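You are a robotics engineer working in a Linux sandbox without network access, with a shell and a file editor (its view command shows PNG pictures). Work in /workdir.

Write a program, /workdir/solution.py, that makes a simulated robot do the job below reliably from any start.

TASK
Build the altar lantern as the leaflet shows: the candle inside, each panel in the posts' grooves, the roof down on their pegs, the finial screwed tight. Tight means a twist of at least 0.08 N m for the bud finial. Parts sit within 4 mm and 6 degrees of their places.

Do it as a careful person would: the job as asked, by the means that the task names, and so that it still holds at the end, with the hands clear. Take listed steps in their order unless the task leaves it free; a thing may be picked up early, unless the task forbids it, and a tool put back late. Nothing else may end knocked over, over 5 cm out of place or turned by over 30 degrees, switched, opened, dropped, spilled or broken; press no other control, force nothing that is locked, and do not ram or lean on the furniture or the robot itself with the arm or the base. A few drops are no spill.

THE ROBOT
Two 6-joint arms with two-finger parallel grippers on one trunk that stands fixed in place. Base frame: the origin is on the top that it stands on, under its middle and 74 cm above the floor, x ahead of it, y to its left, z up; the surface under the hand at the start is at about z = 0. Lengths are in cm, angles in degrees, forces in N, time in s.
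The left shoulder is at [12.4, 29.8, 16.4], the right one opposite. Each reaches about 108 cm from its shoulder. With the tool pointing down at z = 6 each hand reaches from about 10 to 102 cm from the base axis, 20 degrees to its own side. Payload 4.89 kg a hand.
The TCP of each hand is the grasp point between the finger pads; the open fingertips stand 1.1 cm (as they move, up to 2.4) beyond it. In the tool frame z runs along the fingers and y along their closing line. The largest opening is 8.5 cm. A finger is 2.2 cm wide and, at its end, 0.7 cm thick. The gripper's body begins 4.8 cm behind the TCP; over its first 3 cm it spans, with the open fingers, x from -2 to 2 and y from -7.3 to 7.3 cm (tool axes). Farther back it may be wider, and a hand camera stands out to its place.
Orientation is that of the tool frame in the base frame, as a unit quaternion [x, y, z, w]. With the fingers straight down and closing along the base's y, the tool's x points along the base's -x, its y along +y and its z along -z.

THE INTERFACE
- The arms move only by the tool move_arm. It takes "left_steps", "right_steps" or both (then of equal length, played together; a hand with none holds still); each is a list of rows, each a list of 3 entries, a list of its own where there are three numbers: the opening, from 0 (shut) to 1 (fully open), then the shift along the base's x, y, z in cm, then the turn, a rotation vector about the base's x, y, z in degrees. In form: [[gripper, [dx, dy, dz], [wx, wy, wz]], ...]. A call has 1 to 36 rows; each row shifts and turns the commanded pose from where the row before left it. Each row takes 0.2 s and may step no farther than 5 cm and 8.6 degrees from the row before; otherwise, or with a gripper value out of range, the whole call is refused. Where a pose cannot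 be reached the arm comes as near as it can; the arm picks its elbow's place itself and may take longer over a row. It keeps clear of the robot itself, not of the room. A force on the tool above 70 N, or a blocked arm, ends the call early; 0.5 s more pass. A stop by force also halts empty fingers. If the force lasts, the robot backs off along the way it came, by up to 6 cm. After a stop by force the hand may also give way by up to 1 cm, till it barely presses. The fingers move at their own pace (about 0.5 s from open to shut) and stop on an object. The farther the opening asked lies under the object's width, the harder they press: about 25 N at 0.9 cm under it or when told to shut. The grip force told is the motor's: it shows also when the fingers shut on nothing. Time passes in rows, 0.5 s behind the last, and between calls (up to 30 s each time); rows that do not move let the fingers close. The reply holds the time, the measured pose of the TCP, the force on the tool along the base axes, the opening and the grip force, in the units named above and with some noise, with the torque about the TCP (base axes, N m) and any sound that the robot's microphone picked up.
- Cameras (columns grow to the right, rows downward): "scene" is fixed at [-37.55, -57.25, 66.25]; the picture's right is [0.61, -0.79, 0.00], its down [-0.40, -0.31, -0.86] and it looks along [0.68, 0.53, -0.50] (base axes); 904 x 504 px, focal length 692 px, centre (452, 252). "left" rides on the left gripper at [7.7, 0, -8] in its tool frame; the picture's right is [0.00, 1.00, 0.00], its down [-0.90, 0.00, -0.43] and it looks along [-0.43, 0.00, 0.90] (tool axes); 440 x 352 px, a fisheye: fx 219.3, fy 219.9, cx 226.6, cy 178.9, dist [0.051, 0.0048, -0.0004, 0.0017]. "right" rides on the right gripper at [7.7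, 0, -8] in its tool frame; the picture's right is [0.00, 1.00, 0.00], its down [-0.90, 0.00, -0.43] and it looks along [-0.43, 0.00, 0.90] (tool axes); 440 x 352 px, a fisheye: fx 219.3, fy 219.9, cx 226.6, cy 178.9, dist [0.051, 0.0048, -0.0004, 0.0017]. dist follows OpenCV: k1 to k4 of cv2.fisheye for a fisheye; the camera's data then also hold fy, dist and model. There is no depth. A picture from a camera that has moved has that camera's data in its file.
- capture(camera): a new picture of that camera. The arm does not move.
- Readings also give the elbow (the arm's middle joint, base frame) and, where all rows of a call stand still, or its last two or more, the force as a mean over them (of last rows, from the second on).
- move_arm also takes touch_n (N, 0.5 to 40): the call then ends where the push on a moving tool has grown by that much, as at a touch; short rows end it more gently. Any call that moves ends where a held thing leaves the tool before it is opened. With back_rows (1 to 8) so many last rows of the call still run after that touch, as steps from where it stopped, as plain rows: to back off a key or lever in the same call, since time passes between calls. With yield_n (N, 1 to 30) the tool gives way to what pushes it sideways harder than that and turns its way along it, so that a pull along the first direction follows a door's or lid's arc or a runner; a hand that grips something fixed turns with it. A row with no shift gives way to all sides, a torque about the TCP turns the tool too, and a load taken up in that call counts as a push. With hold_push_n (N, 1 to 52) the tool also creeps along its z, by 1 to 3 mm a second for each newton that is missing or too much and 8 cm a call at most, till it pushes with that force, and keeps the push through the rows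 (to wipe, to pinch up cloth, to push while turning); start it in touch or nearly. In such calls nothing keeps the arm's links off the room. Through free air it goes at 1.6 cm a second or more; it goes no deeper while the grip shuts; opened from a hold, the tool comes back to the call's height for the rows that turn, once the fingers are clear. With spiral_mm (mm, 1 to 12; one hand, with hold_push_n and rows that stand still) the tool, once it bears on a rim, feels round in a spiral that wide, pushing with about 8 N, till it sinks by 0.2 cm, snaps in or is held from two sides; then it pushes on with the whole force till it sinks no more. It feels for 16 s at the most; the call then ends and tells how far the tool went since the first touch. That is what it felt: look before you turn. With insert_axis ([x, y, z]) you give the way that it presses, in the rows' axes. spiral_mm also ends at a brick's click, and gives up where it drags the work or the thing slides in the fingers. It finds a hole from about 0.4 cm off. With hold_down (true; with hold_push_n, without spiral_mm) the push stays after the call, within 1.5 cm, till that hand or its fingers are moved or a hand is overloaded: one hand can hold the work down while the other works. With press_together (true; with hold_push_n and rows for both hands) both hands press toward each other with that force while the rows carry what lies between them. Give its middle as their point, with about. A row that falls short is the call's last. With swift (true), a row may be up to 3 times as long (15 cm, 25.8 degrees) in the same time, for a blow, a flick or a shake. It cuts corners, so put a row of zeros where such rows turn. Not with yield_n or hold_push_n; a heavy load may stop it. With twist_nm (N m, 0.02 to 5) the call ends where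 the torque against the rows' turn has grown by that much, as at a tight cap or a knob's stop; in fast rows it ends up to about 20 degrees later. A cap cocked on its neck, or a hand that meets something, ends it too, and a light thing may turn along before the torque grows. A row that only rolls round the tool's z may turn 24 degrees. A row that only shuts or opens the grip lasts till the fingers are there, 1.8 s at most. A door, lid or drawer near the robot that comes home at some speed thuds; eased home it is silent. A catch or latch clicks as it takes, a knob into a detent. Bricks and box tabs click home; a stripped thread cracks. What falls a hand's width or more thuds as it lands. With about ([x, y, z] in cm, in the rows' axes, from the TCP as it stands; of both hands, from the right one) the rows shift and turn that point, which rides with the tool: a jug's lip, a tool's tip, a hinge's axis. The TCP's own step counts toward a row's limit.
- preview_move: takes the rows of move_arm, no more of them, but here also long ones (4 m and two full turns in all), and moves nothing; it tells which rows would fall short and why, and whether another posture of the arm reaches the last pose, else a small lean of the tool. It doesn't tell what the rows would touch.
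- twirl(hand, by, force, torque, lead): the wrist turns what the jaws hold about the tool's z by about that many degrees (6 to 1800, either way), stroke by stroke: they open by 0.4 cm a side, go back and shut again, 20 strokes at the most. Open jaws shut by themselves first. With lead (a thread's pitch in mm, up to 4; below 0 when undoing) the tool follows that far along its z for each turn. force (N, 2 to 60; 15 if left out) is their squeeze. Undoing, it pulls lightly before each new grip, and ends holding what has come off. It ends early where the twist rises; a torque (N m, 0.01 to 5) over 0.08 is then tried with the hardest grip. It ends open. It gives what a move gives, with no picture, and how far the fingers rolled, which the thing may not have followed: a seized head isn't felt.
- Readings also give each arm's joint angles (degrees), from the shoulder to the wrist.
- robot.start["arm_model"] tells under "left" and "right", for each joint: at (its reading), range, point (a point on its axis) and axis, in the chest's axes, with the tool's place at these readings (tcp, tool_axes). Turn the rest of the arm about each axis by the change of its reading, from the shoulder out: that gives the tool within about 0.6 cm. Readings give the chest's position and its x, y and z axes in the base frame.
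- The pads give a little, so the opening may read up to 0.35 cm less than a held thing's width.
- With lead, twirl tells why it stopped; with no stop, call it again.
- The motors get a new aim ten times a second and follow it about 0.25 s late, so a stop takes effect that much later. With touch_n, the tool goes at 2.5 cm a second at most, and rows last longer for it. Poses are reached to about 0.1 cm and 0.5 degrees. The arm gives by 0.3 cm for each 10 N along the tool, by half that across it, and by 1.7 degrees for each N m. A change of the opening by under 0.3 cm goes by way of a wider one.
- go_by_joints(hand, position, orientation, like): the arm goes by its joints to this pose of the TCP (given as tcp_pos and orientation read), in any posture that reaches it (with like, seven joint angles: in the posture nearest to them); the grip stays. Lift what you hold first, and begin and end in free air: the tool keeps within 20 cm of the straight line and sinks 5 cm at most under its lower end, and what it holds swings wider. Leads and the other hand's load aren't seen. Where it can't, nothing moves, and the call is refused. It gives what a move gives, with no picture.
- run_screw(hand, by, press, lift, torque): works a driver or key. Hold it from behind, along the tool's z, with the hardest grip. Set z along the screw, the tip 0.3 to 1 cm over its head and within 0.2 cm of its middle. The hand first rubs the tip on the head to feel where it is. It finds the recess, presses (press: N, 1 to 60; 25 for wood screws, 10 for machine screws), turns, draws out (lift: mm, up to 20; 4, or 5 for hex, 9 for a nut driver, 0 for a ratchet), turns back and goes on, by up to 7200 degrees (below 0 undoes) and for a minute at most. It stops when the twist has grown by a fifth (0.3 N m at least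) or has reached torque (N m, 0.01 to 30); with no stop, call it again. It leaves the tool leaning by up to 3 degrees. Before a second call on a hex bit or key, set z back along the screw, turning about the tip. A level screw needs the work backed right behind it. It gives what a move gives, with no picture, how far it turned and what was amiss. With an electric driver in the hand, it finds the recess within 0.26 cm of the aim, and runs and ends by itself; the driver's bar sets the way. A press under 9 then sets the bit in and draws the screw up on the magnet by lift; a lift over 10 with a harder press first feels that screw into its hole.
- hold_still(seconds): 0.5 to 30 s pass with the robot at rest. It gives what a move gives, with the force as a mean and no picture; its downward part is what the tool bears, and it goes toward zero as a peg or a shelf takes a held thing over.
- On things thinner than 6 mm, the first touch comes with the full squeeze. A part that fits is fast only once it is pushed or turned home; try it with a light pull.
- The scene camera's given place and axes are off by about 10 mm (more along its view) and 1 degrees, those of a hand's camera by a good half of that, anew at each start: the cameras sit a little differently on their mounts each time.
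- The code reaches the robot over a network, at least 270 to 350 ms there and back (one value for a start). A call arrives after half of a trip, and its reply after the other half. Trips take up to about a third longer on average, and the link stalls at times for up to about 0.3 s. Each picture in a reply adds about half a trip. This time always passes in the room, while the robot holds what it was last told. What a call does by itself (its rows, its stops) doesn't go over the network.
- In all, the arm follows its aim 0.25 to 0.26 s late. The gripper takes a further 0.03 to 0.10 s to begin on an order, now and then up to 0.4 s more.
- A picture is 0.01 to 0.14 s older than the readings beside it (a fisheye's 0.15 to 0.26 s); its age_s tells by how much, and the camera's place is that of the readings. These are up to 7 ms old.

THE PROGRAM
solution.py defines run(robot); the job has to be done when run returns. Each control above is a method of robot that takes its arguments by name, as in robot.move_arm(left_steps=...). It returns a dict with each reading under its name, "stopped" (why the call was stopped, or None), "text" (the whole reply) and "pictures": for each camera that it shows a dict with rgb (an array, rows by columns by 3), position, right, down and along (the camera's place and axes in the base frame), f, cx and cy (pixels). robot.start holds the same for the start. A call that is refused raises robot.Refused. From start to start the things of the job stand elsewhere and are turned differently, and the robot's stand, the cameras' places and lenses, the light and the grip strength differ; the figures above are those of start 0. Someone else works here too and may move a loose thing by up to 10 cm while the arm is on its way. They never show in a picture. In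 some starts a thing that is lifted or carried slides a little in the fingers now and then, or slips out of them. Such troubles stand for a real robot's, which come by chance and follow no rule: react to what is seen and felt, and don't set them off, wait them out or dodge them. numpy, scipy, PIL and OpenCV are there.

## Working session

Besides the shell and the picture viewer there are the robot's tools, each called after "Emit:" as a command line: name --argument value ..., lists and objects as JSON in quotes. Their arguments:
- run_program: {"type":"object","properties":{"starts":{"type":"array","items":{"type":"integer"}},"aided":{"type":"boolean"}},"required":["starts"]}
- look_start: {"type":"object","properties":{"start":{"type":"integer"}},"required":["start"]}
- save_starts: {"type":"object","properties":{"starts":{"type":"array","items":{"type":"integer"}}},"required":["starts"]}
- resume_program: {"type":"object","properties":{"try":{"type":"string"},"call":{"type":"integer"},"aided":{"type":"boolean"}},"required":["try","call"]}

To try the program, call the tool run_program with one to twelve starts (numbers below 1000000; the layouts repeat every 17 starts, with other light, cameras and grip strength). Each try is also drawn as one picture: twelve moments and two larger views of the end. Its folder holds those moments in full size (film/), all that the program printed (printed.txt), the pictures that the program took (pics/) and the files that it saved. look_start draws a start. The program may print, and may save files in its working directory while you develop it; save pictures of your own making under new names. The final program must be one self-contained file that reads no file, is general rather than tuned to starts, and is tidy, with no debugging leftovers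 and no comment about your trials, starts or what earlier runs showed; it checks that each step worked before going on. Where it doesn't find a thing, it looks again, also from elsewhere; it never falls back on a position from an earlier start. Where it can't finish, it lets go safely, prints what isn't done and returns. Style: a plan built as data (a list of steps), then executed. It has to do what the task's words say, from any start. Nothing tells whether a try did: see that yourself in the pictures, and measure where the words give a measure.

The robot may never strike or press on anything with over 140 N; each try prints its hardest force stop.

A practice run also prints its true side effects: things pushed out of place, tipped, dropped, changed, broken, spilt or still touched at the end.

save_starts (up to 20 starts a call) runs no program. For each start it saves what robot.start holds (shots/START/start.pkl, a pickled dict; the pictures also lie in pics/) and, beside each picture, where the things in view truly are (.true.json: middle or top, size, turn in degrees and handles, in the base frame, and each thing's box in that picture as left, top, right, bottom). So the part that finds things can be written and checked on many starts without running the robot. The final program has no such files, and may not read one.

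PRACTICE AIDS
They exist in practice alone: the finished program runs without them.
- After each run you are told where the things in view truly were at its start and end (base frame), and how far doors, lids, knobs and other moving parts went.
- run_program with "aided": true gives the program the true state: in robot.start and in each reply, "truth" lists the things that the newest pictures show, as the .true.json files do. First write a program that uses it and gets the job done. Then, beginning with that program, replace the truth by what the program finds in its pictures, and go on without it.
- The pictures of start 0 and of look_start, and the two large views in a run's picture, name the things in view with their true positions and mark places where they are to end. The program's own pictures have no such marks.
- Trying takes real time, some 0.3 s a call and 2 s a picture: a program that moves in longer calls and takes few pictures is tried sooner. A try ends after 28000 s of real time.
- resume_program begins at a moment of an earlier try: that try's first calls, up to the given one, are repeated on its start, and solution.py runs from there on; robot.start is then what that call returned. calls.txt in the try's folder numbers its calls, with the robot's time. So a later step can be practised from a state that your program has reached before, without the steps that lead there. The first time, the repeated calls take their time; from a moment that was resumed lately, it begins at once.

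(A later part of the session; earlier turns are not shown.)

```bash
cd /workdir; ls; wc -l src/*.py; cat build.sh; cat src/a_head.py src/b_arm.py
```

```text
build.sh
cal.pkl
cal1.py
data.py
dev.py
exp.py
exp_collect.py
lib.py
mock.py
mont.py
ov.py
ovl.py
pics
runs
shots
solution.py
src
start0
t.py
t1.py
t10.py
t2.py
t3.py
t4.py
t5.py
t6.py
t7.py
t8.py
t9.py
view
   11 src/a_head.py
  317 src/b_arm.py
  121 src/c_shapes.py
  241 src/d_sight.py
  101 src/e_survey.py
  170 src/exp.py
  178 src/exp2.py
   11 src/exp3.py
  225 src/f_bench.py
  221 src/g_build.py
   14 src/h_plan.py
   24 src/x_dev.py
 1634 total
#!/bin/bash
# usage: build.sh [extra files]   (development build)
cd /workdir; cat src/[a-w]_*.py src/x_dev.py "$@" > solution.py; cat src/[a-w]_*.py src/x_dev.py > lib.py; python3 -c "import ast;ast.parse(open('/workdir/solution.py').read())"
"""Builds the altar lantern. Lengths are in cm, angles in degrees, forces in N."""
import itertools
from collections import namedtuple

import cv2
import numpy as np
from scipy.ndimage import binary_dilation, binary_fill_holes, binary_opening, gaussian_filter1d
from scipy.spatial import cKDTree
from scipy.spatial.distance import cdist
from scipy.spatial.transform import Rotation


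# ---------------------------------------------------------------- geometry

UP = np.array([0.0, 0.0, 1.0])


def wrap(angle, period=360.0):
    return (angle + period / 2) % period - period / 2


def heading(angle):
    """Level unit vectors at these angles from the x axis."""
    a = np.radians(angle)
    return np.stack([np.cos(a), np.sin(a), np.zeros_like(a)], -1)


def bearing(v):
    return np.degrees(np.arctan2(v[..., 1], v[..., 0]))


def unit(v):
    return v / np.maximum(np.linalg.norm(v, axis=-1, keepdims=True), 1e-9)


def frame(place=(0, 0, 0), turn=(0, 0, 0)):
    """A rigid motion from a shift and a rotation vector."""
    T = np.eye(4)
    T[:3, :3] = Rotation.from_rotvec(turn, degrees=True).as_matrix()
    T[:3, 3] = place
    return T


def upright(x, y, z=0.0, yaw=0.0):
    return frame((x, y, z), (0, 0, yaw))


def apply(T, points):
    return np.asarray(points) @ T[:3, :3].T + T[:3, 3]


def turn_between(T_from, T_to):
    """The rotation vector, in base axes, that takes one frame's axes to another's."""
    return Rotation.from_matrix(T_to[:3, :3] @ T_from[:3, :3].T).as_rotvec(degrees=True)


def tool_frames(poses):
    """Tool frames of poses (x, y, z, yaw, pitch); pitch swings the fingers away from the camera."""
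    poses = np.asarray(poses, float)
    ahead = heading(poses[..., 3])
    pitch = np.radians(poses[..., 4])[..., None]
    T = np.zeros(poses.shape[:-1] + (4, 4))
    T[..., :3, 0] = -ahead * np.cos(pitch) - UP * np.sin(pitch)
    T[..., :3, 1] = heading(poses[..., 3] + 90)
    T[..., :3, 2] = ahead * np.sin(pitch) - UP * np.cos(pitch)
    T[..., :3, 3] = poses[..., :3]
    T[..., 3, 3] = 1
    return T


def pose_of(T):
    """The pose (x, y, z, yaw, pitch) nearest to a tool frame."""
    yaw = wrap(bearing(T[:3, 1]) - 90)
    pitch = np.degrees(np.arctan2(T[:3, 2] @ heading(yaw), -T[2, 2]))
    return np.array([*T[:3, 3], yaw, pitch])


def raised(pose, dz):
    return np.asarray(pose, float) + [0, 0, dz, 0, 0]


def chain(a, b, radius, count):
    """Spheres (x, y, z, r) that fill the capsules from points a to points b."""
    a, b = np.asarray(a, float), np.asarray(b, float)
    t = np.linspace(0, 1, count)[:, None]
    centres = a[..., None, :] * (1 - t) + b[..., None, :] * t
    return np.concatenate([centres, np.full(centres.shape[:-1] + (1,), radius)], -1)


class Obstacles:
    """Thin columns (x, y, top) that stand on the bench, and spheres (x, y, z, r)."""

    def __init__(self, columns, spheres):
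        points = np.vstack([columns - drop * UP for drop in np.arange(0, 90, 1.5)])
        self.tree, self.spheres = cKDTree(points[points[:, 2] > 0]), spheres

    def gap(self, spheres):
        centres, radii = spheres[..., :3].reshape(-1, 3), spheres[..., 3].ravel()
        to_columns = self.tree.query(centres, distance_upper_bound=12)[0] - 0.4
        to_spheres = (cdist(centres, self.spheres[:, :3]) - self.spheres[:, 3]).min(1)
        return (np.minimum(to_columns, to_spheres) - radii).min()


# ---------------------------------------------------------------- the arms

FULL_OPENING = 8.5
CAMERA = frame((7.7, 0.0, -8.0), (0, -25.5, 0)) @ upright(0, 0, 0, 90)
STILL = (np.zeros(3), np.zeros(3))
MAST = np.vstack([chain([0.5, 0, 1], [0.5, 0, 3], 5.2, 2), chain([-9, 0, 9.3], [7.2, 0, 9.3], 2.2, 10),
                  chain([1, 0, 10], [-15, 0, 88], 2.3, 24), [[-10, 0, 84, 8]]])


def fingertip(opening):
    """How far the fingertips stand beyond the TCP."""
    return np.sqrt(5.715 ** 2 - (opening / 2 - 0.5) ** 2) - 3.3


def hand_spheres(opening):
    """The gripper and its camera as spheres in the tool frame."""
    y, z = opening / 2, fingertip(opening)
    finger = np.array([[0, y + 0.4, z - 1.0, 1.0], [0, y + 0.6, z - 2.8, 1.2], [0, y + 0.7, z - 5.5, 1.5],
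                       [0, y + 2.3, z - 5.8, 1.2], [0, y / 2 + 3.6, z - 8.0, 1.8], [0, 4.2, -8.5, 2.2]])
    body = [[0, 0, -7.0, 2.2], [0, 0, -10.5, 3.9], [0, 0, -13, 3.9], [4.8, 0, -11.5, 2.0], [8.3, 0, -9.5, 2.8]]
    return np.vstack([finger, finger * [1, -1, 1, 1], body])


class Trouble(Exception):
    """A step did not go as planned."""


class Slipped(Trouble):
    """The held part left the fingers."""


class Arm:
    """One arm: its shape, its readings and its moves."""

    SHOULDER_Z, OFFSET, UPPER, FORE, WRIST, HAND = 16.4, 13.4, 42.5, 39.2, 10.0, 24.2

    def __init__(self, robot, side):
        self.robot, self.side = robot, side
        self.inward = 1 if side == 'right' else -1
        self.foot = np.array([*robot.start['arm_model'][side]['point'][0][:2], 0.0])
        self.hand, self.mount = Part('hand', np.eye(4), solids=[]), Part('mount', np.eye(4), solids=[])
        self.load = np.zeros((0, 4))
        self.read(robot.start)
        self.aim = self.tool.copy()
        self.grip = min(self.width, FULL_OPENING)

    def read(self, reply):
        turn = Rotation.from_quat(reply[f'{self.side}_orientation']).as_rotvec(degrees=True)
        self.hand.local = frame(reply[f'{self.side}_tcp_pos'], turn)
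        self.force = np.array(reply[f'{self.side}_contact_force'])
        self.width = reply[f'{self.side}_width']
        self.reply = reply

    @property
    def tool(self):
        return self.hand.local

    @property
    def pose(self):
        return pose_of(self.tool)

    def swing(self, poses):
        """The bearing of the arm's plane, and the wrist's distance along it."""
        T = tool_frames(poses)
        wrist = T[..., :3, 3] - self.HAND * T[..., :3, 2] - self.foot
        out = np.sqrt(np.maximum(wrist[..., 0] ** 2 + wrist[..., 1] ** 2 - self.OFFSET ** 2, 1e-6))
        return bearing(wrist) - self.inward * np.degrees(np.arctan2(self.OFFSET, out)), out

    def in_plane(self, swing, out, z, roll=0.0):
        """The pose with the fingers down, given by the arm's plane."""
        p = self.foot + out * heading(swing) + self.inward * self.OFFSET * heading(swing + 90)
        return np.array([p[0], p[1], z, swing + roll, 0.0])

    def unwound(self, pose):
        """The same pose with the yaw that the wrist reaches without passing its end."""
        pose = np.array(pose, float)
        swing = self.swing(pose)[0]
        pose[3] = swing + wrap(pose[3] - swing)
        return pose

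    def shape(self, poses, opening, load):
        """Spheres of the arm's root, its middle and its hand at these poses, and whether it reaches them."""
        poses = np.atleast_2d(poses)
        T = tool_frames(poses)
        along = T[:, :3, 2]
        swing, out = self.swing(poses)
        u, v = heading(swing), self.inward * heading(swing + 90)
        normal = np.cross(v, along)
        link = -self.inward * unit(normal)
        wrist = T[:, :3, 3] - self.HAND * along
        bend = wrist - self.WRIST * link
        hub = np.broadcast_to(self.foot + self.SHOULDER_Z * UP, u.shape)
        a, b = np.sum((bend - hub) * u, 1), bend[:, 2] - self.SHOULDER_Z
        fold = np.arccos(np.clip((a * a + b * b - self.UPPER ** 2 - self.FORE ** 2) / (2 * self.UPPER * self.FORE), -1, 1))
        lean = np.arctan2(a, b) - np.arctan2(self.FORE * np.sin(fold), self.UPPER + self.FORE * np.cos(fold))
        elbow = hub + self.UPPER * (np.sin(lean)[:, None] * u + np.cos(lean)[:, None] * UP)
        roll = np.degrees(np.arccos(np.clip(-np.sum(T[:, :3, 0] * link, 1), -1, 1)))
        reached = ((fold > np.radians(14)) & (fold < np.radians(162)) & (roll < 172) & (out > 8)
                   & (np.linalg.norm(normal, axis=1) > 0.4))
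        root = np.hstack([chain(hub - 13 * UP, hub - 7 * UP, 6.8, 2), chain(hub, hub + 15.5 * v, 6.1, 5),
                          chain(hub + 13.8 * v, elbow + 13.8 * v, 5.0, 11)])
        middle = np.hstack([chain(elbow, elbow + 14.7 * v, 5.8, 4), chain(elbow + 0.7 * v, bend - 12.7 * v, 4.0, 11),
                            chain(bend - 14.5 * v, bend, 4.0, 5), chain(bend - link, wrist, 4.0, 4),
                            chain(wrist - 2 * along, wrist + 9 * along, 4.0, 4)])
        local = np.vstack([hand_spheres(opening), load])
        hand = np.concatenate([np.einsum('nij,mj->nmi', T[:, :3, :3], local[:, :3]) + T[:, None, :3, 3],
                               np.broadcast_to(local[:, 3:], (len(T), len(local), 1))], -1)
        return root, middle, hand, reached

    def spheres(self, pose):
        return np.hstack(self.shape(pose, self.width, self.load)[:3])[0]

    def clearance(self, poses, obstacles, opening, load):
        """How far the arm stays from these obstacles, and from where the robot would hold it off itself."""
        root, middle, hand, reached = self.shape(poses, opening, load)
        if not reached.all():
            return -100.0
        body = np.hstack([root, middle, hand])
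        ends = np.hstack([middle[:, 12:], hand])
        own = np.linalg.norm(ends[:, :, None, :3] - root[:, None, :, :3], axis=-1) - ends[:, :, None, 3] - root[:, None, :, 3]
        return min(obstacles.gap(body), own.min() - 3.0)

    def leg(self, start, goal, curved=False):
        """Poses a row apart from one pose to another: straight, or round the arm's foot."""
        t = np.linspace(0, 1, 50)[:, None]
        dense = start + (goal - start) * t
        if curved:
            ends = np.array([start[:3], goal[:3]]) - self.foot
            angle, radius = bearing(ends), np.hypot(ends[:, 0], ends[:, 1])
            dense[:, :2] = (self.foot + (radius[0] + np.diff(radius) * t) * heading(angle[0] + np.diff(angle) * t[:, 0]))[:, :2]
        steps = np.diff(dense, axis=0)
        rows = 49 * max(np.linalg.norm(steps[:, :3], axis=1).max() / 4.0, np.linalg.norm(steps[:, 3:], axis=1).max() / 7.5)
        at = np.linspace(0, 49, int(rows) + 2)
        return np.array([np.interp(at, np.arange(50), column) for column in dense.T]).T

    def route(self, start, goal, *scene):
        """The lowest clear way up, across and down between two poses, or else the clearest: (clearance, poses)."""
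        start, goal = self.unwound(start), self.unwound(goal)
        ends = [self.clearance(pose, *scene) for pose in (start, goal)]
        best = (-100.0, None)
        for height in [0, *np.arange(min(start[2], goal[2]) + 4, 53, 4)] if min(ends) > -100 else []:
            a, b = raised(start, max(height - start[2], 0)), raised(goal, max(height - goal[2], 0))
            up, down = self.leg(start, a), self.leg(b, goal)
            shafts = min(self.clearance(poses, *scene) + max(1.8, 2.8 - end) for poses, end in zip((up, down), ends))
            for curved in (False, True) if shafts > best[0] else ():
                across = self.leg(a, b, curved)
                room = min(self.clearance(across, *scene), shafts)
                if room > best[0] + 0.05:
                    best = (room, np.vstack([poses[1:] for poses in (up, across, down) if np.ptp(poses, axis=0).any()] or [goal]))
                if room >= 2.5:
                    return best
        return best

    def refuses(self, *ways):
        """Whether the robot itself would stop short somewhere along these ways."""
        poses = [way[int(index)] for way in ways for index in np.linspace(0, len(way) - 1, min(len(way), 17))]
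        frames = [self.aim, *tool_frames(poses)]
        steps = [[self.grip / FULL_OPENING, (U[:3, 3] - T[:3, 3]).tolist(), turn_between(T, U).tolist()]
                 for T, U in zip(frames, frames[1:])]
        text = self.robot.preview_move(**{f'{self.side}_steps': steps})['text']
        log('   preview', text[:200])
        return 'fall short' in text

    def send(self, rows, **options):
        """Plays rows of (shift, turn) with the present grip; tells whether a touch ended them."""
        steps = [[self.grip / FULL_OPENING, shift.tolist(), turn.tolist()] for shift, turn in rows]
        self.read(self.robot.move_arm(**{f'{self.side}_steps': steps}, **options))
        for shift, turn in rows:
            self.aim[:3, :3] = frame(turn=turn)[:3, :3] @ self.aim[:3, :3]
            self.aim[:3, 3] += shift
        trace(self, rows, options)
        stopped = self.reply['stopped'] or ''
        if 'touch_n' in options and 'as was asked' in stopped or 'hold_push_n' in options:
            self.aim[2, 3] = self.tool[2, 3]
        elif stopped or 'out of reach' in self.reply['text']:
            self.aim = self.tool.copy()
            if 'left the tool' in stopped:
                raise Slipped('it slipped out of the fingers')
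            raise Trouble(f'the {self.side} arm was stopped: {stopped or "out of reach"}')
        return bool(stopped)

    def follow(self, poses):
        """Moves through free air along some poses, and comes to rest."""
        frames = [self.aim, *tool_frames(poses)]
        rows = []
        for T, U in zip(frames, frames[1:]):
            shift, turn = U[:3, 3] - T[:3, 3], turn_between(T, U)
            count = int(max(np.linalg.norm(shift) / 4.9, np.linalg.norm(turn) / 8.4)) + 1
            rows += [(shift / count, turn / count)] * count
        rows += [STILL] * 2
        for first in range(0, len(rows), 36):
            self.send(rows[first:first + 36])
        miss, twist = self.tool[:3, 3] - self.aim[:3, 3], turn_between(self.aim, self.tool)
        self.aim[:3, 3] += np.where(np.abs(miss) > 0.2, 1.0, 0.3) * miss
        self.aim[:3, :3] = frame(turn=np.where(np.abs(twist) > 0.5, 1.0, 0.3) * twist)[:3, :3] @ self.aim[:3, :3]

    def settle(self, goal, reach=0.0, tolerance=0.04):
        """Brings the tool, and a point this far beyond it, to a nearby pose by small corrections."""
        wanted = tool_frames(goal)
        for _ in range(6):
            shift = apply(wanted, reach * UP) - apply(self.tool, reach * UP)
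            turn = turn_between(self.tool, wanted)
            if np.hypot(*shift[:2]) < tolerance and abs(shift[2]) < 0.15 and np.abs(turn).max() < 0.35:
                return
            turn *= np.abs(turn) > 0.3
            shift -= np.cross(np.radians(turn), reach * self.tool[:3, 2])
            shift *= np.where(np.abs(shift) > 0.15, 1.0, [0.7, 0.7, 0.0])
            count = int(max(np.linalg.norm(shift), np.linalg.norm(turn) / 4)) + 1
            self.send([(shift / count, turn / count)] * count + [STILL])

    def lower(self, distance, step, touch):
        """Goes down by a distance or until a touch of this force; tells whether it touched."""
        count = min(int(distance / step) + 1, 36)
        return self.send([(-UP * distance / count, STILL[1])] * count, touch_n=touch)

    def rise(self, distance, step=0.6):
        count = min(int(distance / step) + 1, 35)
        self.send([(UP * distance / count, STILL[1])] * count + [STILL])

    def push(self, force, seconds=1.2):
        self.send([STILL] * round(seconds / 0.2), hold_push_n=force)

    def set_grip(self, opening):
        self.grip = opening
        self.send([STILL] * 2)
```

```bash
cd /workdir; cat src/c_shapes.py src/d_sight.py
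```

```text
# ---------------------------------------------------------------- the kit's shapes

def polygon(corners):
    return heading(np.arange(corners) * 360.0 / corners)[:, :2]


def segment(first, last, inner):
    """An outline of an arc of the unit circle, closed through some inner points."""
    return np.vstack([heading(np.linspace(first, last, 7))[:, :2], inner])


def rectangle(length, width):
    return np.array([[1, -1], [1, 1], [-1, 1], [-1, -1]]) * [length / 2, width / 2]


class Solid:
    """A convex body: an outline scaled at each of its levels (z, scale), with points along its edges."""

    def __init__(self, paint, outline, levels, at=np.eye(4), weight=1.0):
        self.paint, self.weight = paint, weight
        rings = apply(at, [np.c_[outline * scale, np.full(len(outline), z)] for z, scale in levels])
        after = np.roll(rings, -1, axis=1)
        sides = unit(np.cross(after[:-1] - rings[:-1], rings[1:] - rings[:-1]))
        normals = np.vstack([-at[:3, 2], sides.reshape(-1, 3), at[:3, 2]])
        anchors = np.vstack([rings[0, 0], rings[:-1].reshape(-1, 3), rings[-1, 0]])
        self.planes = np.c_[normals, -np.sum(normals * anchors, 1)]
        self.corners = rings.reshape(-1, 3)
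        self.centre = self.corners.mean(0)
        self.radius = np.linalg.norm(self.corners - self.centre, axis=1).max()
        faces = np.concatenate([np.broadcast_to(normals[0], sides[:1].shape), sides,
                                np.broadcast_to(normals[-1], sides[:1].shape)])
        level = np.concatenate([rings, after, faces[:-1], faces[1:]], -1)
        rising = np.concatenate([rings[:-1], rings[1:], sides, np.roll(sides, 1, axis=1)], -1)
        marks = []
        for a, b, first, second in np.vstack([level.reshape(-1, 12), rising.reshape(-1, 12)]).reshape(-1, 4, 3):
            length = np.linalg.norm(b - a)
            if length > 0.08:
                count = max(int(length / 0.3), 1)
                marks += [[a + (b - a) * (k + 0.5) / count, (b - a) / length, first, second] for k in range(count)]
        self.marks = np.array(marks)


ROUND, HEXAGON = polygon(24), polygon(6)
BASE_TOP, POST_CIRCLE = 3.2, 6.6
TENON, POST_TOP, POST_LENGTH, PANEL_HEIGHT = 2.0, 12.0, 13.0, 10.0
KNOB_TOP, STUD_TOP = 5.2, 6.3

SHAPES = {
    'base': [Solid('walnut', HEXAGON, [(1.0, 8.55), (3.0, 8.65), (BASE_TOP, 8.45)]),
             Solid('brass', ROUND, [(3.5, 2.5), (3.8, 2.5)], weight=0),
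             Solid('walnut', ROUND, [(BASE_TOP, 2.05), (3.81, 2.05)], weight=0),
             *[Solid('hollow', rectangle(0.78, 1.18), [(3.1, 1), (BASE_TOP + 0.005, 1)],
                     upright(*POST_CIRCLE * heading(a)[:2], 0, a), weight=3) for a in range(0, 360, 60)]],
    'candle': [Solid('wax', ROUND, [(0.1, 1.88), (4.2, 1.92)]),
               Solid('gilt', polygon(8), [(4.2, 0.3), (5.0, 0.45), (6.2, 0.05)], weight=0)],
    'post': [*[Solid('ebony', outline, [(TENON, 1), (POST_TOP, 1)])
               for outline in (segment(0, 101, [[0.37, 0]]), segment(-101, 0, [[0.37, 0]]), segment(139, 221, [[-0.37, 0]]))],
             Solid('hollow', polygon(12), [(TENON + 0.3, 0.8), (POST_TOP - 0.1, 0.8)], weight=0),
             Solid('ebony', rectangle(0.8, 1.2), [(0, 0.8), (0.15, 1), (TENON, 1)]),
             Solid('ebony', polygon(8), [(POST_TOP - 0.2, 0.36), (12.55, 0.36), (POST_LENGTH, 0.14)])],
    'panel': [Solid('gilt', rectangle(5.76, 0.52), [(0, 1), (PANEL_HEIGHT, 1)])],
    'roof': [Solid('red', HEXAGON, [(1.05, 9.5), (1.45, 9.55), (3.6, 1.6)]),
             Solid('walnut', ROUND, [(3.55, 1.72), (KNOB_TOP, 1.62)]),
             Solid('brass', polygon(8), [(KNOB_TOP, 0.25), (STUD_TOP, 0.25)], weight=0)],
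    'finial': [Solid('brass', ROUND, [(0.1, 1.33), (1.0, 1.35), (1.4, 1.2)]),
               Solid('brass', ROUND, [(1.4, 1.2), (2.1, 1.31), (3.0, 0.93), (4.1, 0.05)])],
    'post rack': [Solid('pine', rectangle(8.8, 14.0), [(0, 1), (2.4, 1)])],
    'panel rack': [Solid('pine', rectangle(7.6, 18.6), [(0, 1), (2.2, 1)])],
}


def finger_solids(opening):
    """The fingers and their links as the hand's camera sees them, in the tool frame."""
    y, z = opening / 2, fingertip(opening)
    boxes = [(2.3, y, y + 1.3, z - 4.0, z + 0.1), (3.0, y + 0.1, y + 2.2, z - 6.0, z - 2.2),
             (4.0, y + 0.1, y + 3.8, z - 7.0, z - 4.2), (4.0, 0.9, 7.3, -9.0, z - 6.0)]
    return [Solid('robot', rectangle(length, far - near), [(low, 1), (high, 1)], upright(0, sign * (near + far) / 2))
            for length, near, far, low, high in boxes for sign in (-1, 1)]


class Part:
    """A rigid thing, placed in the frame of what carries it."""

    def __init__(self, kind, local, carrier=None, solids=None):
        self.kind, self.local, self.carrier = kind, local, carrier
        self.solids = SHAPES[kind] if solids is None else solids

    @property
    def pose(self):
        return self.local if self.carrier is None else self.carrier.pose @ self.local

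    @property
    def root(self):
        return self if self.carrier is None else self.carrier.root

    @property
    def height(self):
        return max(solid.corners[:, 2].max() for solid in self.solids)

    def rides_on(self, other):
        return self is other or (self.carrier is not None and self.carrier.rides_on(other))

    def hand_over(self, carrier):
        self.local = self.pose if carrier is None else np.linalg.inv(carrier.pose) @ self.pose
        self.carrier = carrier


def outline(parts, cell=1.0):
    """A point for each cell of space that the edges of some parts pass through."""
    points = np.vstack([np.zeros((0, 3))] + [apply(part.pose, solid.marks[:, 0]) for part in parts for solid in part.solids])
    points = points[np.argsort(-points[:, 2])]
    return points[np.unique(np.floor(points / cell), axis=0, return_index=True)[1]]


def columns_of(parts):
    """Columns (x, y, top) under the edges of some parts."""
    points = outline(parts)
    points = points[np.argsort(-points[:, 2])]
    return points[np.unique(np.floor(points[:, :2]), axis=0, return_index=True)[1]]


# ---------------------------------------------------------------- seeing

# Colours (from above, from the side) as multiples of the bench's red, green and blue.
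PAINTS = {
    'walnut': [(1.16, 0.67, 0.69), (0.54, 0.27, 0.21)],
    'ebony': [(1.31, 0.83, 0.92), (0.59, 0.29, 0.22)],
    'hollow': [(0.26, 0.11, 0.09), (0.23, 0.09, 0.05)],
    'pine': [(1.6, 1.04, 0.94), (0.93, 0.61, 0.52)],
    'gilt': [(2.0, 1.21, 0.83), (0.91, 0.47, 0.24)],
    'brass': [(1.25, 0.76, 0.21), (0.9, 0.59, 0.16)],
    'red': [(1.82, 0.81, 0.7), (1.0, 0.42, 0.3)],
    'wax': [(2.5, 1.9, 2.0), (0.98, 0.77, 0.67)],
    'robot': [(np.nan,) * 3, (np.nan,) * 3],
}


def cast(eye, rays, parts):
    """How far rays from the eye go among these parts, and the colour that they meet."""
    depth = eye[2] / np.maximum(-rays[:, 2], 1e-3)
    colour = np.ones_like(rays)
    for part in parts:
        pose = part.pose
        origin, ways = (eye - pose[:3, 3]) @ pose[:3, :3], rays @ pose[:3, :3]
        for solid in part.solids:
            to = solid.centre - origin
            near = np.flatnonzero(to @ to - (ways @ to) ** 2 < solid.radius ** 2)
            if len(near):
                slope = ways[near] @ solid.planes[:, :3].T + 1e-12
                reach = -(solid.planes @ [*origin, 1]) / slope
                entry = np.where(slope < 0, reach, -np.inf)
                first = entry.max(1)
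                hit = (first > 0) & (first < np.where(slope > 0, reach, np.inf).min(1)) & (first < depth[near])
                upward = solid.planes[entry[hit].argmax(1), :3] @ pose[2, :3] > 0.6
                depth[near[hit]] = first[hit]
                colour[near[hit]] = np.where(upward[:, None], *PAINTS[solid.paint])
    return depth, colour


class View:
    """One picture of a hand's camera, with its colours as multiples of the bench's."""

    def __init__(self, picture, tool, mount, opening, arms):
        rgb = picture['rgb'].astype(np.float32)
        red, green, blue = np.moveaxis(cv2.blur(rgb, (3, 3)), 2, 0)
        bench = (green > 1.12 * red) & (green > 1.05 * blue) & (green > 40)
        self.rgb = rgb / np.median(rgb[bench] if bench.sum() > 500 else rgb.reshape(-1, 3), 0).clip(1)
        self.focal = np.array([picture['f'], picture['fy']])
        self.middle = np.array([picture['cx'], picture['cy']])
        self.dist = picture['dist']
        self.given, self.mount, self.arms = tool @ CAMERA, mount, arms
        self.blinds = [Part('fingers', tool, solids=finger_solids(opening))]
        self.free = None

    @property
    def pose(self):
        return self.given @ self.mount.local

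    def project(self, points):
        pose = self.pose
        q = (points - pose[:3, 3]) @ pose[:3, :3]
        off = np.maximum(np.hypot(q[..., :1], q[..., 1:2]), 1e-9)
        angle = np.arctan2(off, q[..., 2:])
        return self.middle + self.focal * angle * np.polyval([*self.dist[::-1], 1], angle ** 2) * q[..., :2] / off

    def shows(self, pixels, margin=3):
        inside = (pixels > margin) & (pixels < np.array(self.rgb.shape[1::-1]) - 1 - margin)
        return inside.all(-1) & (np.linalg.norm(pixels - self.middle, axis=-1) < 238 - margin)

    def sample(self, image, pixels):
        pixels = pixels.astype(np.float32)
        return cv2.remap(image, pixels[..., 0], pixels[..., 1], cv2.INTER_CUBIC, borderMode=cv2.BORDER_REPLICATE)

    def rays(self, pixels):
        flat = (pixels - self.middle) / self.focal
        off = angle = np.maximum(np.linalg.norm(flat, axis=-1, keepdims=True), 1e-9)
        for _ in range(4):
            angle = off / np.polyval([*self.dist[::-1], 1], angle ** 2)
        return np.concatenate([flat / off * np.sin(angle), np.cos(angle)], -1) @ self.pose[:3, :3].T

    def clear(self, pixels):
        """Whether the robot leaves the sight free at these pixels."""
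        if self.free is None:
            grid = np.stack(np.meshgrid(*[np.arange(2, size, 4.0) for size in self.rgb.shape[1::-1]]), -1)
            eye, rays = self.pose[:3, 3], self.rays(grid).reshape(-1, 3)
            hidden = np.isnan(cast(eye, rays, self.blinds)[1][:, 0]) | self.behind_arms(eye + 200 * rays)
            self.free = (~hidden).reshape(grid.shape[:2]).astype(np.float32)
        return self.sample(self.free, pixels / 4 - 0.5) > 0.5

    def behind_arms(self, points):
        eye = self.pose[:3, 3]
        to = self.arms[:, :3] - eye
        along = unit(points - eye) @ to.T
        return ((np.sum(to * to, 1) - along ** 2 < self.arms[:, 3] ** 2) & (along > 0)
                & (along < np.linalg.norm(points - eye, axis=1)[:, None])).any(1)


class Edges:
    """The edges that some parts should show in a view, and the colour steps that are there across them."""

    STEP = 0.5

    def __init__(self, view, parts, scene, reach):
        self.view, self.parts = view, parts
        eye = view.pose[:3, 3]
        marks, owner, weight = [], [], []
        for index, part in enumerate(parts):
            origin = apply(np.linalg.inv(part.pose), eye)
            for solid in part.solids:
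                facing = np.einsum('nfk,nk->nf', solid.marks[:, 2:], origin - solid.marks[:, 0]) > 0
                sharp = np.sum(solid.marks[:, 2] * solid.marks[:, 3], 1) < 0.6
                drawn = solid.marks[((facing[:, 0] != facing[:, 1]) | (facing.all(1) & sharp)) & (solid.weight > 0)]
                marks.append(drawn[:, :2])
                owner += [index] * len(drawn)
                weight += [solid.weight] * len(drawn)
        marks, self.owner, self.weight = np.vstack(marks), np.array(owner), np.array(weight, float)
        self.local = marks[:, 0]
        points, along = self.points(), np.einsum('nij,nj->ni', self.poses()[:, :3, :3], marks[:, 1])
        rays, distance = unit(points - eye), np.linalg.norm(points - eye, axis=1)
        aside = unit(np.cross(rays, along)) * 0.7 / view.focal[0]
        depth, colour = cast(eye, unit(np.vstack([rays, rays + aside, rays - aside])), [*scene, *view.blinds])
        _, ahead, behind = np.split(colour, 3)
        self.pixels = view.project(points)
        run = view.project(points + 0.1 * along) - self.pixels
        self.normals = unit(run[:, ::-1] * [-1, 1])
        self.normals *= np.sign(np.sum(self.normals * (view.project(points + aside) - self.pixels), 1))[:, None]
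        step, shade = ahead - behind, unit(ahead + behind)
        probe = step - 0.75 * np.sum(step * shade, 1, keepdims=True) * shade
        contrast = np.nan_to_num(np.sum(step * probe, 1) / np.sum((ahead + behind) ** 2, 1))
        self.weight *= np.minimum(np.linalg.norm(run, axis=1) * 1.5, 1)
        keep = ((depth[:len(points)] > distance - 0.08) & (contrast > 0.004) & view.shows(self.pixels)
                & ~view.behind_arms(points))
        for name in ('local', 'owner', 'weight', 'pixels', 'normals'):
            setattr(self, name, getattr(self, name)[keep])
        self.offsets = np.arange(-reach, reach + 0.1, self.STEP)
        self.steps = np.zeros((0, len(self.offsets)))
        if keep.any():
            probe = (probe / np.sum(step * probe, 1, keepdims=True).clip(1e-6))[keep]
            line = self.pixels[:, None] + self.offsets[:, None] * self.normals[:, None]
            tangent = self.normals[:, None, ::-1] * [-1, 1]
            colours = sum(view.sample(view.rgb, line + k * tangent) for k in (-1, 0, 1)) / 3
            self.steps = gaussian_filter1d(np.einsum('nsk,nk->ns', colours, probe), 1.3, order=1, mode='nearest') / self.STEP

    def poses(self):
        return np.array([part.pose for part in self.parts])[self.owner]

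    def points(self):
        poses = self.poses()
        return np.einsum('nij,nj->ni', poses[:, :3, :3], self.local) + poses[:, :3, 3]

    def shifts(self):
        """How far the edges now lie from where they were first drawn, across themselves."""
        return np.sum((self.view.project(self.points()) - self.pixels) * self.normals, 1)

    def support(self, shifts):
        """How well the picture bears out each of several sets of shifts."""
        strength = self.steps.clip(0) / (self.steps.clip(0) + 0.12)
        index = np.rint((shifts - self.offsets[0]) / self.STEP).astype(int).clip(0, len(self.offsets) - 1)
        return strength[np.arange(len(strength)), index] @ self.weight

    def lock(self, shifts):
        """Ties each edge to the colour step nearest to these shifts."""
        before, here, after = self.steps[:, :-2], self.steps[:, 1:-1], self.steps[:, 2:]
        merit = np.where((here > before) & (here >= after), here, 0) * np.exp(-(self.offsets[1:-1] - shifts[:, None]) ** 2 / 4)
        at = np.arange(len(here)), merit.argmax(1)
        bend = np.minimum(before[at] - 2 * here[at] + after[at], -1e-9)
        self.found = self.offsets[1:-1][at[1]] + self.STEP * (0.5 * (before[at] - after[at]) / bend).clip(-1, 1)
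        self.trust = self.weight * (merit[at] > 1e-4) * (here[at] / 0.12).clip(0, 1) ** 2

    def agreement(self):
        """The weight of the edges that the picture shows where they now lie, and of them all."""
        return (np.sqrt(self.trust * self.weight) * (np.abs(self.found - self.shifts()) < 1.2)).sum(), self.weight.sum()


class Play:
    """How far some parts may be off: likely shifts and turns in each one's frame, about a point in it."""

    def __init__(self, *entries):
        self.entries = [(part, part.local @ frame(pivot), frame(-np.array(pivot)), np.array(spread, float))
                        for part, spread, pivot in entries]
        self.free = np.flatnonzero(np.concatenate([spread for *_, spread in self.entries]))
        self.now = np.zeros(len(self.free))

    def set(self, amounts):
        self.now = amounts
        every = np.zeros((len(self.entries), 6))
        every.flat[self.free] = amounts
        for (part, before, after, spread), amount in zip(self.entries, every):
            part.local = before @ frame(*np.split(amount * spread, 2)) @ after

    def slopes(self, edges):
        """The edges' shifts, and how they change with each amount."""
        now, columns = self.now, []
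        for nudge in [*np.eye(len(now)) * 1e-3, 0]:
            self.set(now + nudge)
            columns.append(np.concatenate([e.shifts() for e in edges]))
        return columns[-1], (np.array(columns[:-1]) - columns[-1]).T / 1e-3

    def hunt(self, edges):
        """Locks the edges of one view at the best of many trial poses."""
        shifts, slopes = self.slopes([edges])
        chance = np.random.default_rng(0)
        best = np.zeros((1, len(self.now)))
        for width, count in ((1.2, 3000), (0.3, 1000), (0.1, 600), (0.03, 400)):
            trials = np.vstack([best, best[chance.integers(len(best), size=count)] + chance.normal(0, width, (count, len(self.now)))])
            merit = edges.support(shifts + trials @ slopes.T) * np.exp(-0.01 * np.sum(trials ** 2, 1))
            best = trials[np.argsort(-merit)[:count // 200]]
        edges.lock(shifts + slopes @ best[0])
        return best[0]

    def solve(self, edges, widths):
        """Fits the amounts to locked edges, heeding less and less those that lie far off."""
        found, trust = np.concatenate([e.found for e in edges]), np.concatenate([e.trust for e in edges])
        for width in widths:
            shifts, slopes = self.slopes(edges)
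            change = np.zeros_like(self.now)
            for _ in range(5):
                heed = trust / (1 + ((found - shifts - slopes @ change) / width) ** 2) ** 2
                change = np.linalg.solve(slopes.T @ (heed[:, None] * slopes) + np.eye(len(change)),
                                         slopes.T @ (heed * (found - shifts)) - self.now)
            self.set(self.now + change)


def refine(views, parts, scene, play, rounds=2):
    """Fits poses that are nearly right to the edges in some views; tells what share of them agrees, and of how many."""
    for _ in range(rounds):
        edges = [Edges(view, parts, scene, 5) for view in views]
        for e in edges:
            e.lock(np.zeros(len(e.weight)))
        play.solve(edges, (2.0, 1.0))
    agreed, total = np.sum([e.agreement() for e in edges], 0)
    return agreed / max(total, 1), total


def track(view, parts, scene, play, reach=16):
    """Fits poses that may be off by some pixels to the edges in one view."""
    edges = Edges(view, parts, scene, reach)
    if len(edges.weight):
        play.set(play.hunt(edges))
    return refine([view], parts, scene, play)
```

```bash
cd /workdir; cat src/e_survey.py; cat src/h_plan.py src/x_dev.py src/exp3.py
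```

```text
# ---------------------------------------------------------------- finding things on the bench

def tones(rgb):
    """Two hues and the brightness of colours, as logarithms."""
    red, green, blue = np.moveaxis(np.log(np.asarray(rgb, np.float32) + 0.03), -1, 0)
    return np.stack([red - green, blue - green, green], -1)


def likeness(view, paint):
    """For each pixel, from 0 to 1, how much it looks like a paint or like the bench."""
    seen = tones(cv2.GaussianBlur(view.rgb, (0, 0), 0.7))
    if paint == 'bench':
        return np.clip((0.16 - seen[..., 0]) / 0.06, 0, 1) * (np.abs(seen[..., 1]) < 0.2) * (seen[..., 2] > -1.2)
    spread = np.array([0.1, 0.45 if paint in ('brass', 'gilt') else 0.14, 0.6], np.float32)
    return np.max([np.exp(-0.5 * np.sum(((seen - tone) / spread) ** 2, -1)) for tone in tones(PAINTS[paint])], 0)


class Survey:
    """Level slices of the space over the bench, as several views show it."""

    def __init__(self, views, cell):
        self.views, self.cell = views, cell
        self.grid = np.stack(np.meshgrid(np.arange(-12, 72, cell), np.arange(-66, 66, cell), indexing='ij'), -1)
        self.images, self.sights, self.slices = {}, {}, {}

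    def sight(self, z):
        """Where each view has the cells of a slice, and whether it sees them."""
        if z not in self.sights:
            points = np.dstack([self.grid, np.full(self.grid.shape[:2], z)])
            pixels = [view.project(points).astype(np.float32) for view in self.views]
            self.sights[z] = pixels, np.array([view.shows(p) & view.clear(p) for view, p in zip(self.views, pixels)])
        return self.sights[z]

    def slice(self, z, paint):
        """How much of a paint the cells show; for the bench, how surely some view looks through them."""
        if paint not in self.images:
            self.images[paint] = [likeness(view, paint).astype(np.float32) for view in self.views]
        if (z, paint) not in self.slices:
            pixels, seen = self.sight(z)
            values = seen * np.array([view.sample(image, p) for view, image, p in zip(self.views, self.images[paint], pixels)])
            self.slices[z, paint] = values.max(0).clip(0, 1) if paint == 'bench' else values.sum(0) / seen.sum(0).clip(2)
        return self.slices[z, paint]

    def candidates(self, parts, levels, yaws, taken):
        """The places (score, pose) off some columns where a group of parts, led by its first, fits best."""
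        span = np.arange(-13, 13.1, self.cell)
        window = np.stack(np.meshgrid(span, span, indexing='ij'), -1)
        scores = []
        for yaw in yaws:
            place = upright(0, 0, 0, yaw) @ np.linalg.inv(parts[0].pose)
            painted, free = [], []
            for z in levels:
                points = np.dstack([window, np.full(window.shape[:2], z), np.ones(window.shape[:2])])
                gaps = {}
                for part in parts:
                    local = points @ np.linalg.inv(place @ part.pose).T
                    for solid in part.solids:
                        if solid.weight and solid.paint != 'hollow' and solid.corners[:, 2].min() < local[0, 0, 2] < solid.corners[:, 2].max():
                            gaps[solid.paint] = np.minimum(gaps.get(solid.paint, np.inf), (local @ solid.planes[1:-1].T).max(-1))
                for paint, gap in gaps.items():
                    painted.append(self.mean_under(self.slice(z, paint), gap < 0.05))
                gap = np.min(list(gaps.values()), 0)
                free.append(self.mean_under(self.slice(z, 'bench'), (gap > 0.9) & (gap < 2.2)))
                free.append(1 - self.mean_under(self.slice(z, 'bench'), gap < -0.2 + 0.3 * (gap.min() > -0.4)))
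            scores.append(np.sqrt(np.prod(painted, 0).clip(0) ** (1 / len(painted))) * np.mean(free, 0) ** 2)
        best, turn = np.max(scores, 0), np.argmax(scores, 0)
        best[self.footprint(taken)] = 0
        found = []
        while len(found) < 3 and best.max() > max([0.2] + [0.8 * score for score, _ in found]):
            cell = np.unravel_index(best.argmax(), best.shape)
            found.append((best[cell], upright(*self.grid[cell], 0, yaws[turn[cell]])))
            best[np.linalg.norm(self.grid - self.grid[cell], axis=-1) < 5] = 0
        return found

    @staticmethod
    def mean_under(values, mask):
        return cv2.filter2D(values.astype(np.float32), -1, mask.astype(np.float32) / mask.sum(), borderType=cv2.BORDER_CONSTANT)

    def footprint(self, columns):
        """The cells under and between some columns."""
        return binary_fill_holes(cKDTree(columns[:, :2]).query(self.grid)[0] < 1.6)

    def clutter(self, known, feet):
        """Columns (x, y, top) for what stands on the bench besides known columns and the robot, and for the wall."""
        x = self.grid[..., 0]
        other = ~self.footprint(known) & (cKDTree(feet).query(self.grid)[0] > 11) & (x > 2)
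        top, standing = np.zeros(x.shape, np.float32), other
        for z in range(1, 31, 2):
            filled = standing & (self.slice(z, 'bench') < 0.5) & (self.sight(z)[1].sum(0) >= 2)
            filled = binary_opening(filled, np.ones((2, 2)))
            top[filled] = z + 2
            standing = binary_dilation(filled, np.ones((3, 3))) & other
        # No view passes close before the leaflet, which leans back; it rises no steeper than this.
        for row in range(1, len(top)):
            top[row] = np.minimum(top[row], top[row - 1] + 2.5 * self.cell + 1.5 * (top[row - 1] == 0))
        wall = x[(self.slice(1, 'bench') > 0.5).sum(1) > 8].max()
        top[x >= wall] = 90
        outer = top > cv2.erode(top, np.ones((3, 3)))
        return np.c_[self.grid[outer], top[outer]]


# ---------------------------------------------------------------- the plan

PANEL_CIRCLE = POST_CIRCLE * np.cos(np.radians(30))
PLAN = [
    Step('candle', 'candle', 'base', upright(0, 0, BASE_TOP)),
    *[Step(f'post {n + 1}', 'post', 'base', upright(0, 0, 0, 60 * n) @ upright(POST_CIRCLE, 0, BASE_TOP - TENON))
      for n in range(6)],
    *[Step(f'panel {n + 1}', 'panel', 'base', upright(0, 0, 0, 60 * n + 30) @ upright(PANEL_CIRCLE, 0, BASE_TOP, 90))
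      for n in range(6)],
    Step('roof', 'roof', 'base', upright(0, 0, 13.25)),
    Step('finial', 'finial', 'roof', upright(0, 0, 5.85)),
]

import pickle, time, os
np.set_printoptions(precision=2, suppress=True, linewidth=220)
OUT = []
import builtins
def log(*a):
    with open('log.txt', 'a') as f: builtins.print(*a, file=f)
def dump(): pickle.dump(OUT, open('explore.pkl', 'wb'))
def trace(arm, rows, options):
    r = arm.reply
    extra = [l for l in r['text'].split('\n') if not l.startswith(('t:', 'left_', 'right_', 'chest', 'right joints', 'left joints', 'stopped', 'head pan'))]
    log(f"   [{r['t']:.0f}] {arm.side[0]} {len(rows)}r {options or ''} pose={arm.pose} miss={10 * (arm.tool[:3, 3] - arm.aim[:3, 3])} F={arm.force} w={arm.width} g={r[arm.side + '_gripper_force']}", (r['stopped'] or '')[:150], extra or '')
def truth(r):
    T = {}
    for t in r.get('truth', []): T.setdefault(t['name'], []).append(t)
    return T

def keep(bench, arm, view, picture):
    view.raw = picture['rgb']; view.index = len(OUT)
    log(f'   look #{len(OUT)}')
    OUT.append(dict(side=arm.side, pic=picture, tool=arm.tool.copy(), width=arm.width, arms=view.arms, mount=arm.mount.local.copy(),
                    truth=arm.reply.get('truth'), clutter=bench.clutter, missing=[p.kind for p in bench.missing],
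                    parts=[(p.kind, p.local.copy(), None if p.carrier is None else bench.parts.index(p.carrier) if p.carrier in bench.parts else 'hand') for p in bench.parts]))
def six(T): return np.r_[T[:3, 3], Rotation.from_matrix(T[:3, :3]).as_rotvec(degrees=True)]

def run(robot):
    b = Builder(robot); t0 = time.process_time()
    try:
        b.explore()
        log('FOUND', [p.kind for p in b.missing], {k: np.r_[p.pose[:2, 3], bearing(p.pose[:3, 0])] for k, p in b.things.items()}, 'cpu %.0f' % (time.process_time() - t0))
        for step in PLAN:
            log('STEP', step.name, 'cpu %.0f' % (time.process_time() - t0)); b.mount(step)
    except Exception as e:
        import traceback; log('CRASH', traceback.format_exc())
    finally: dump()
```

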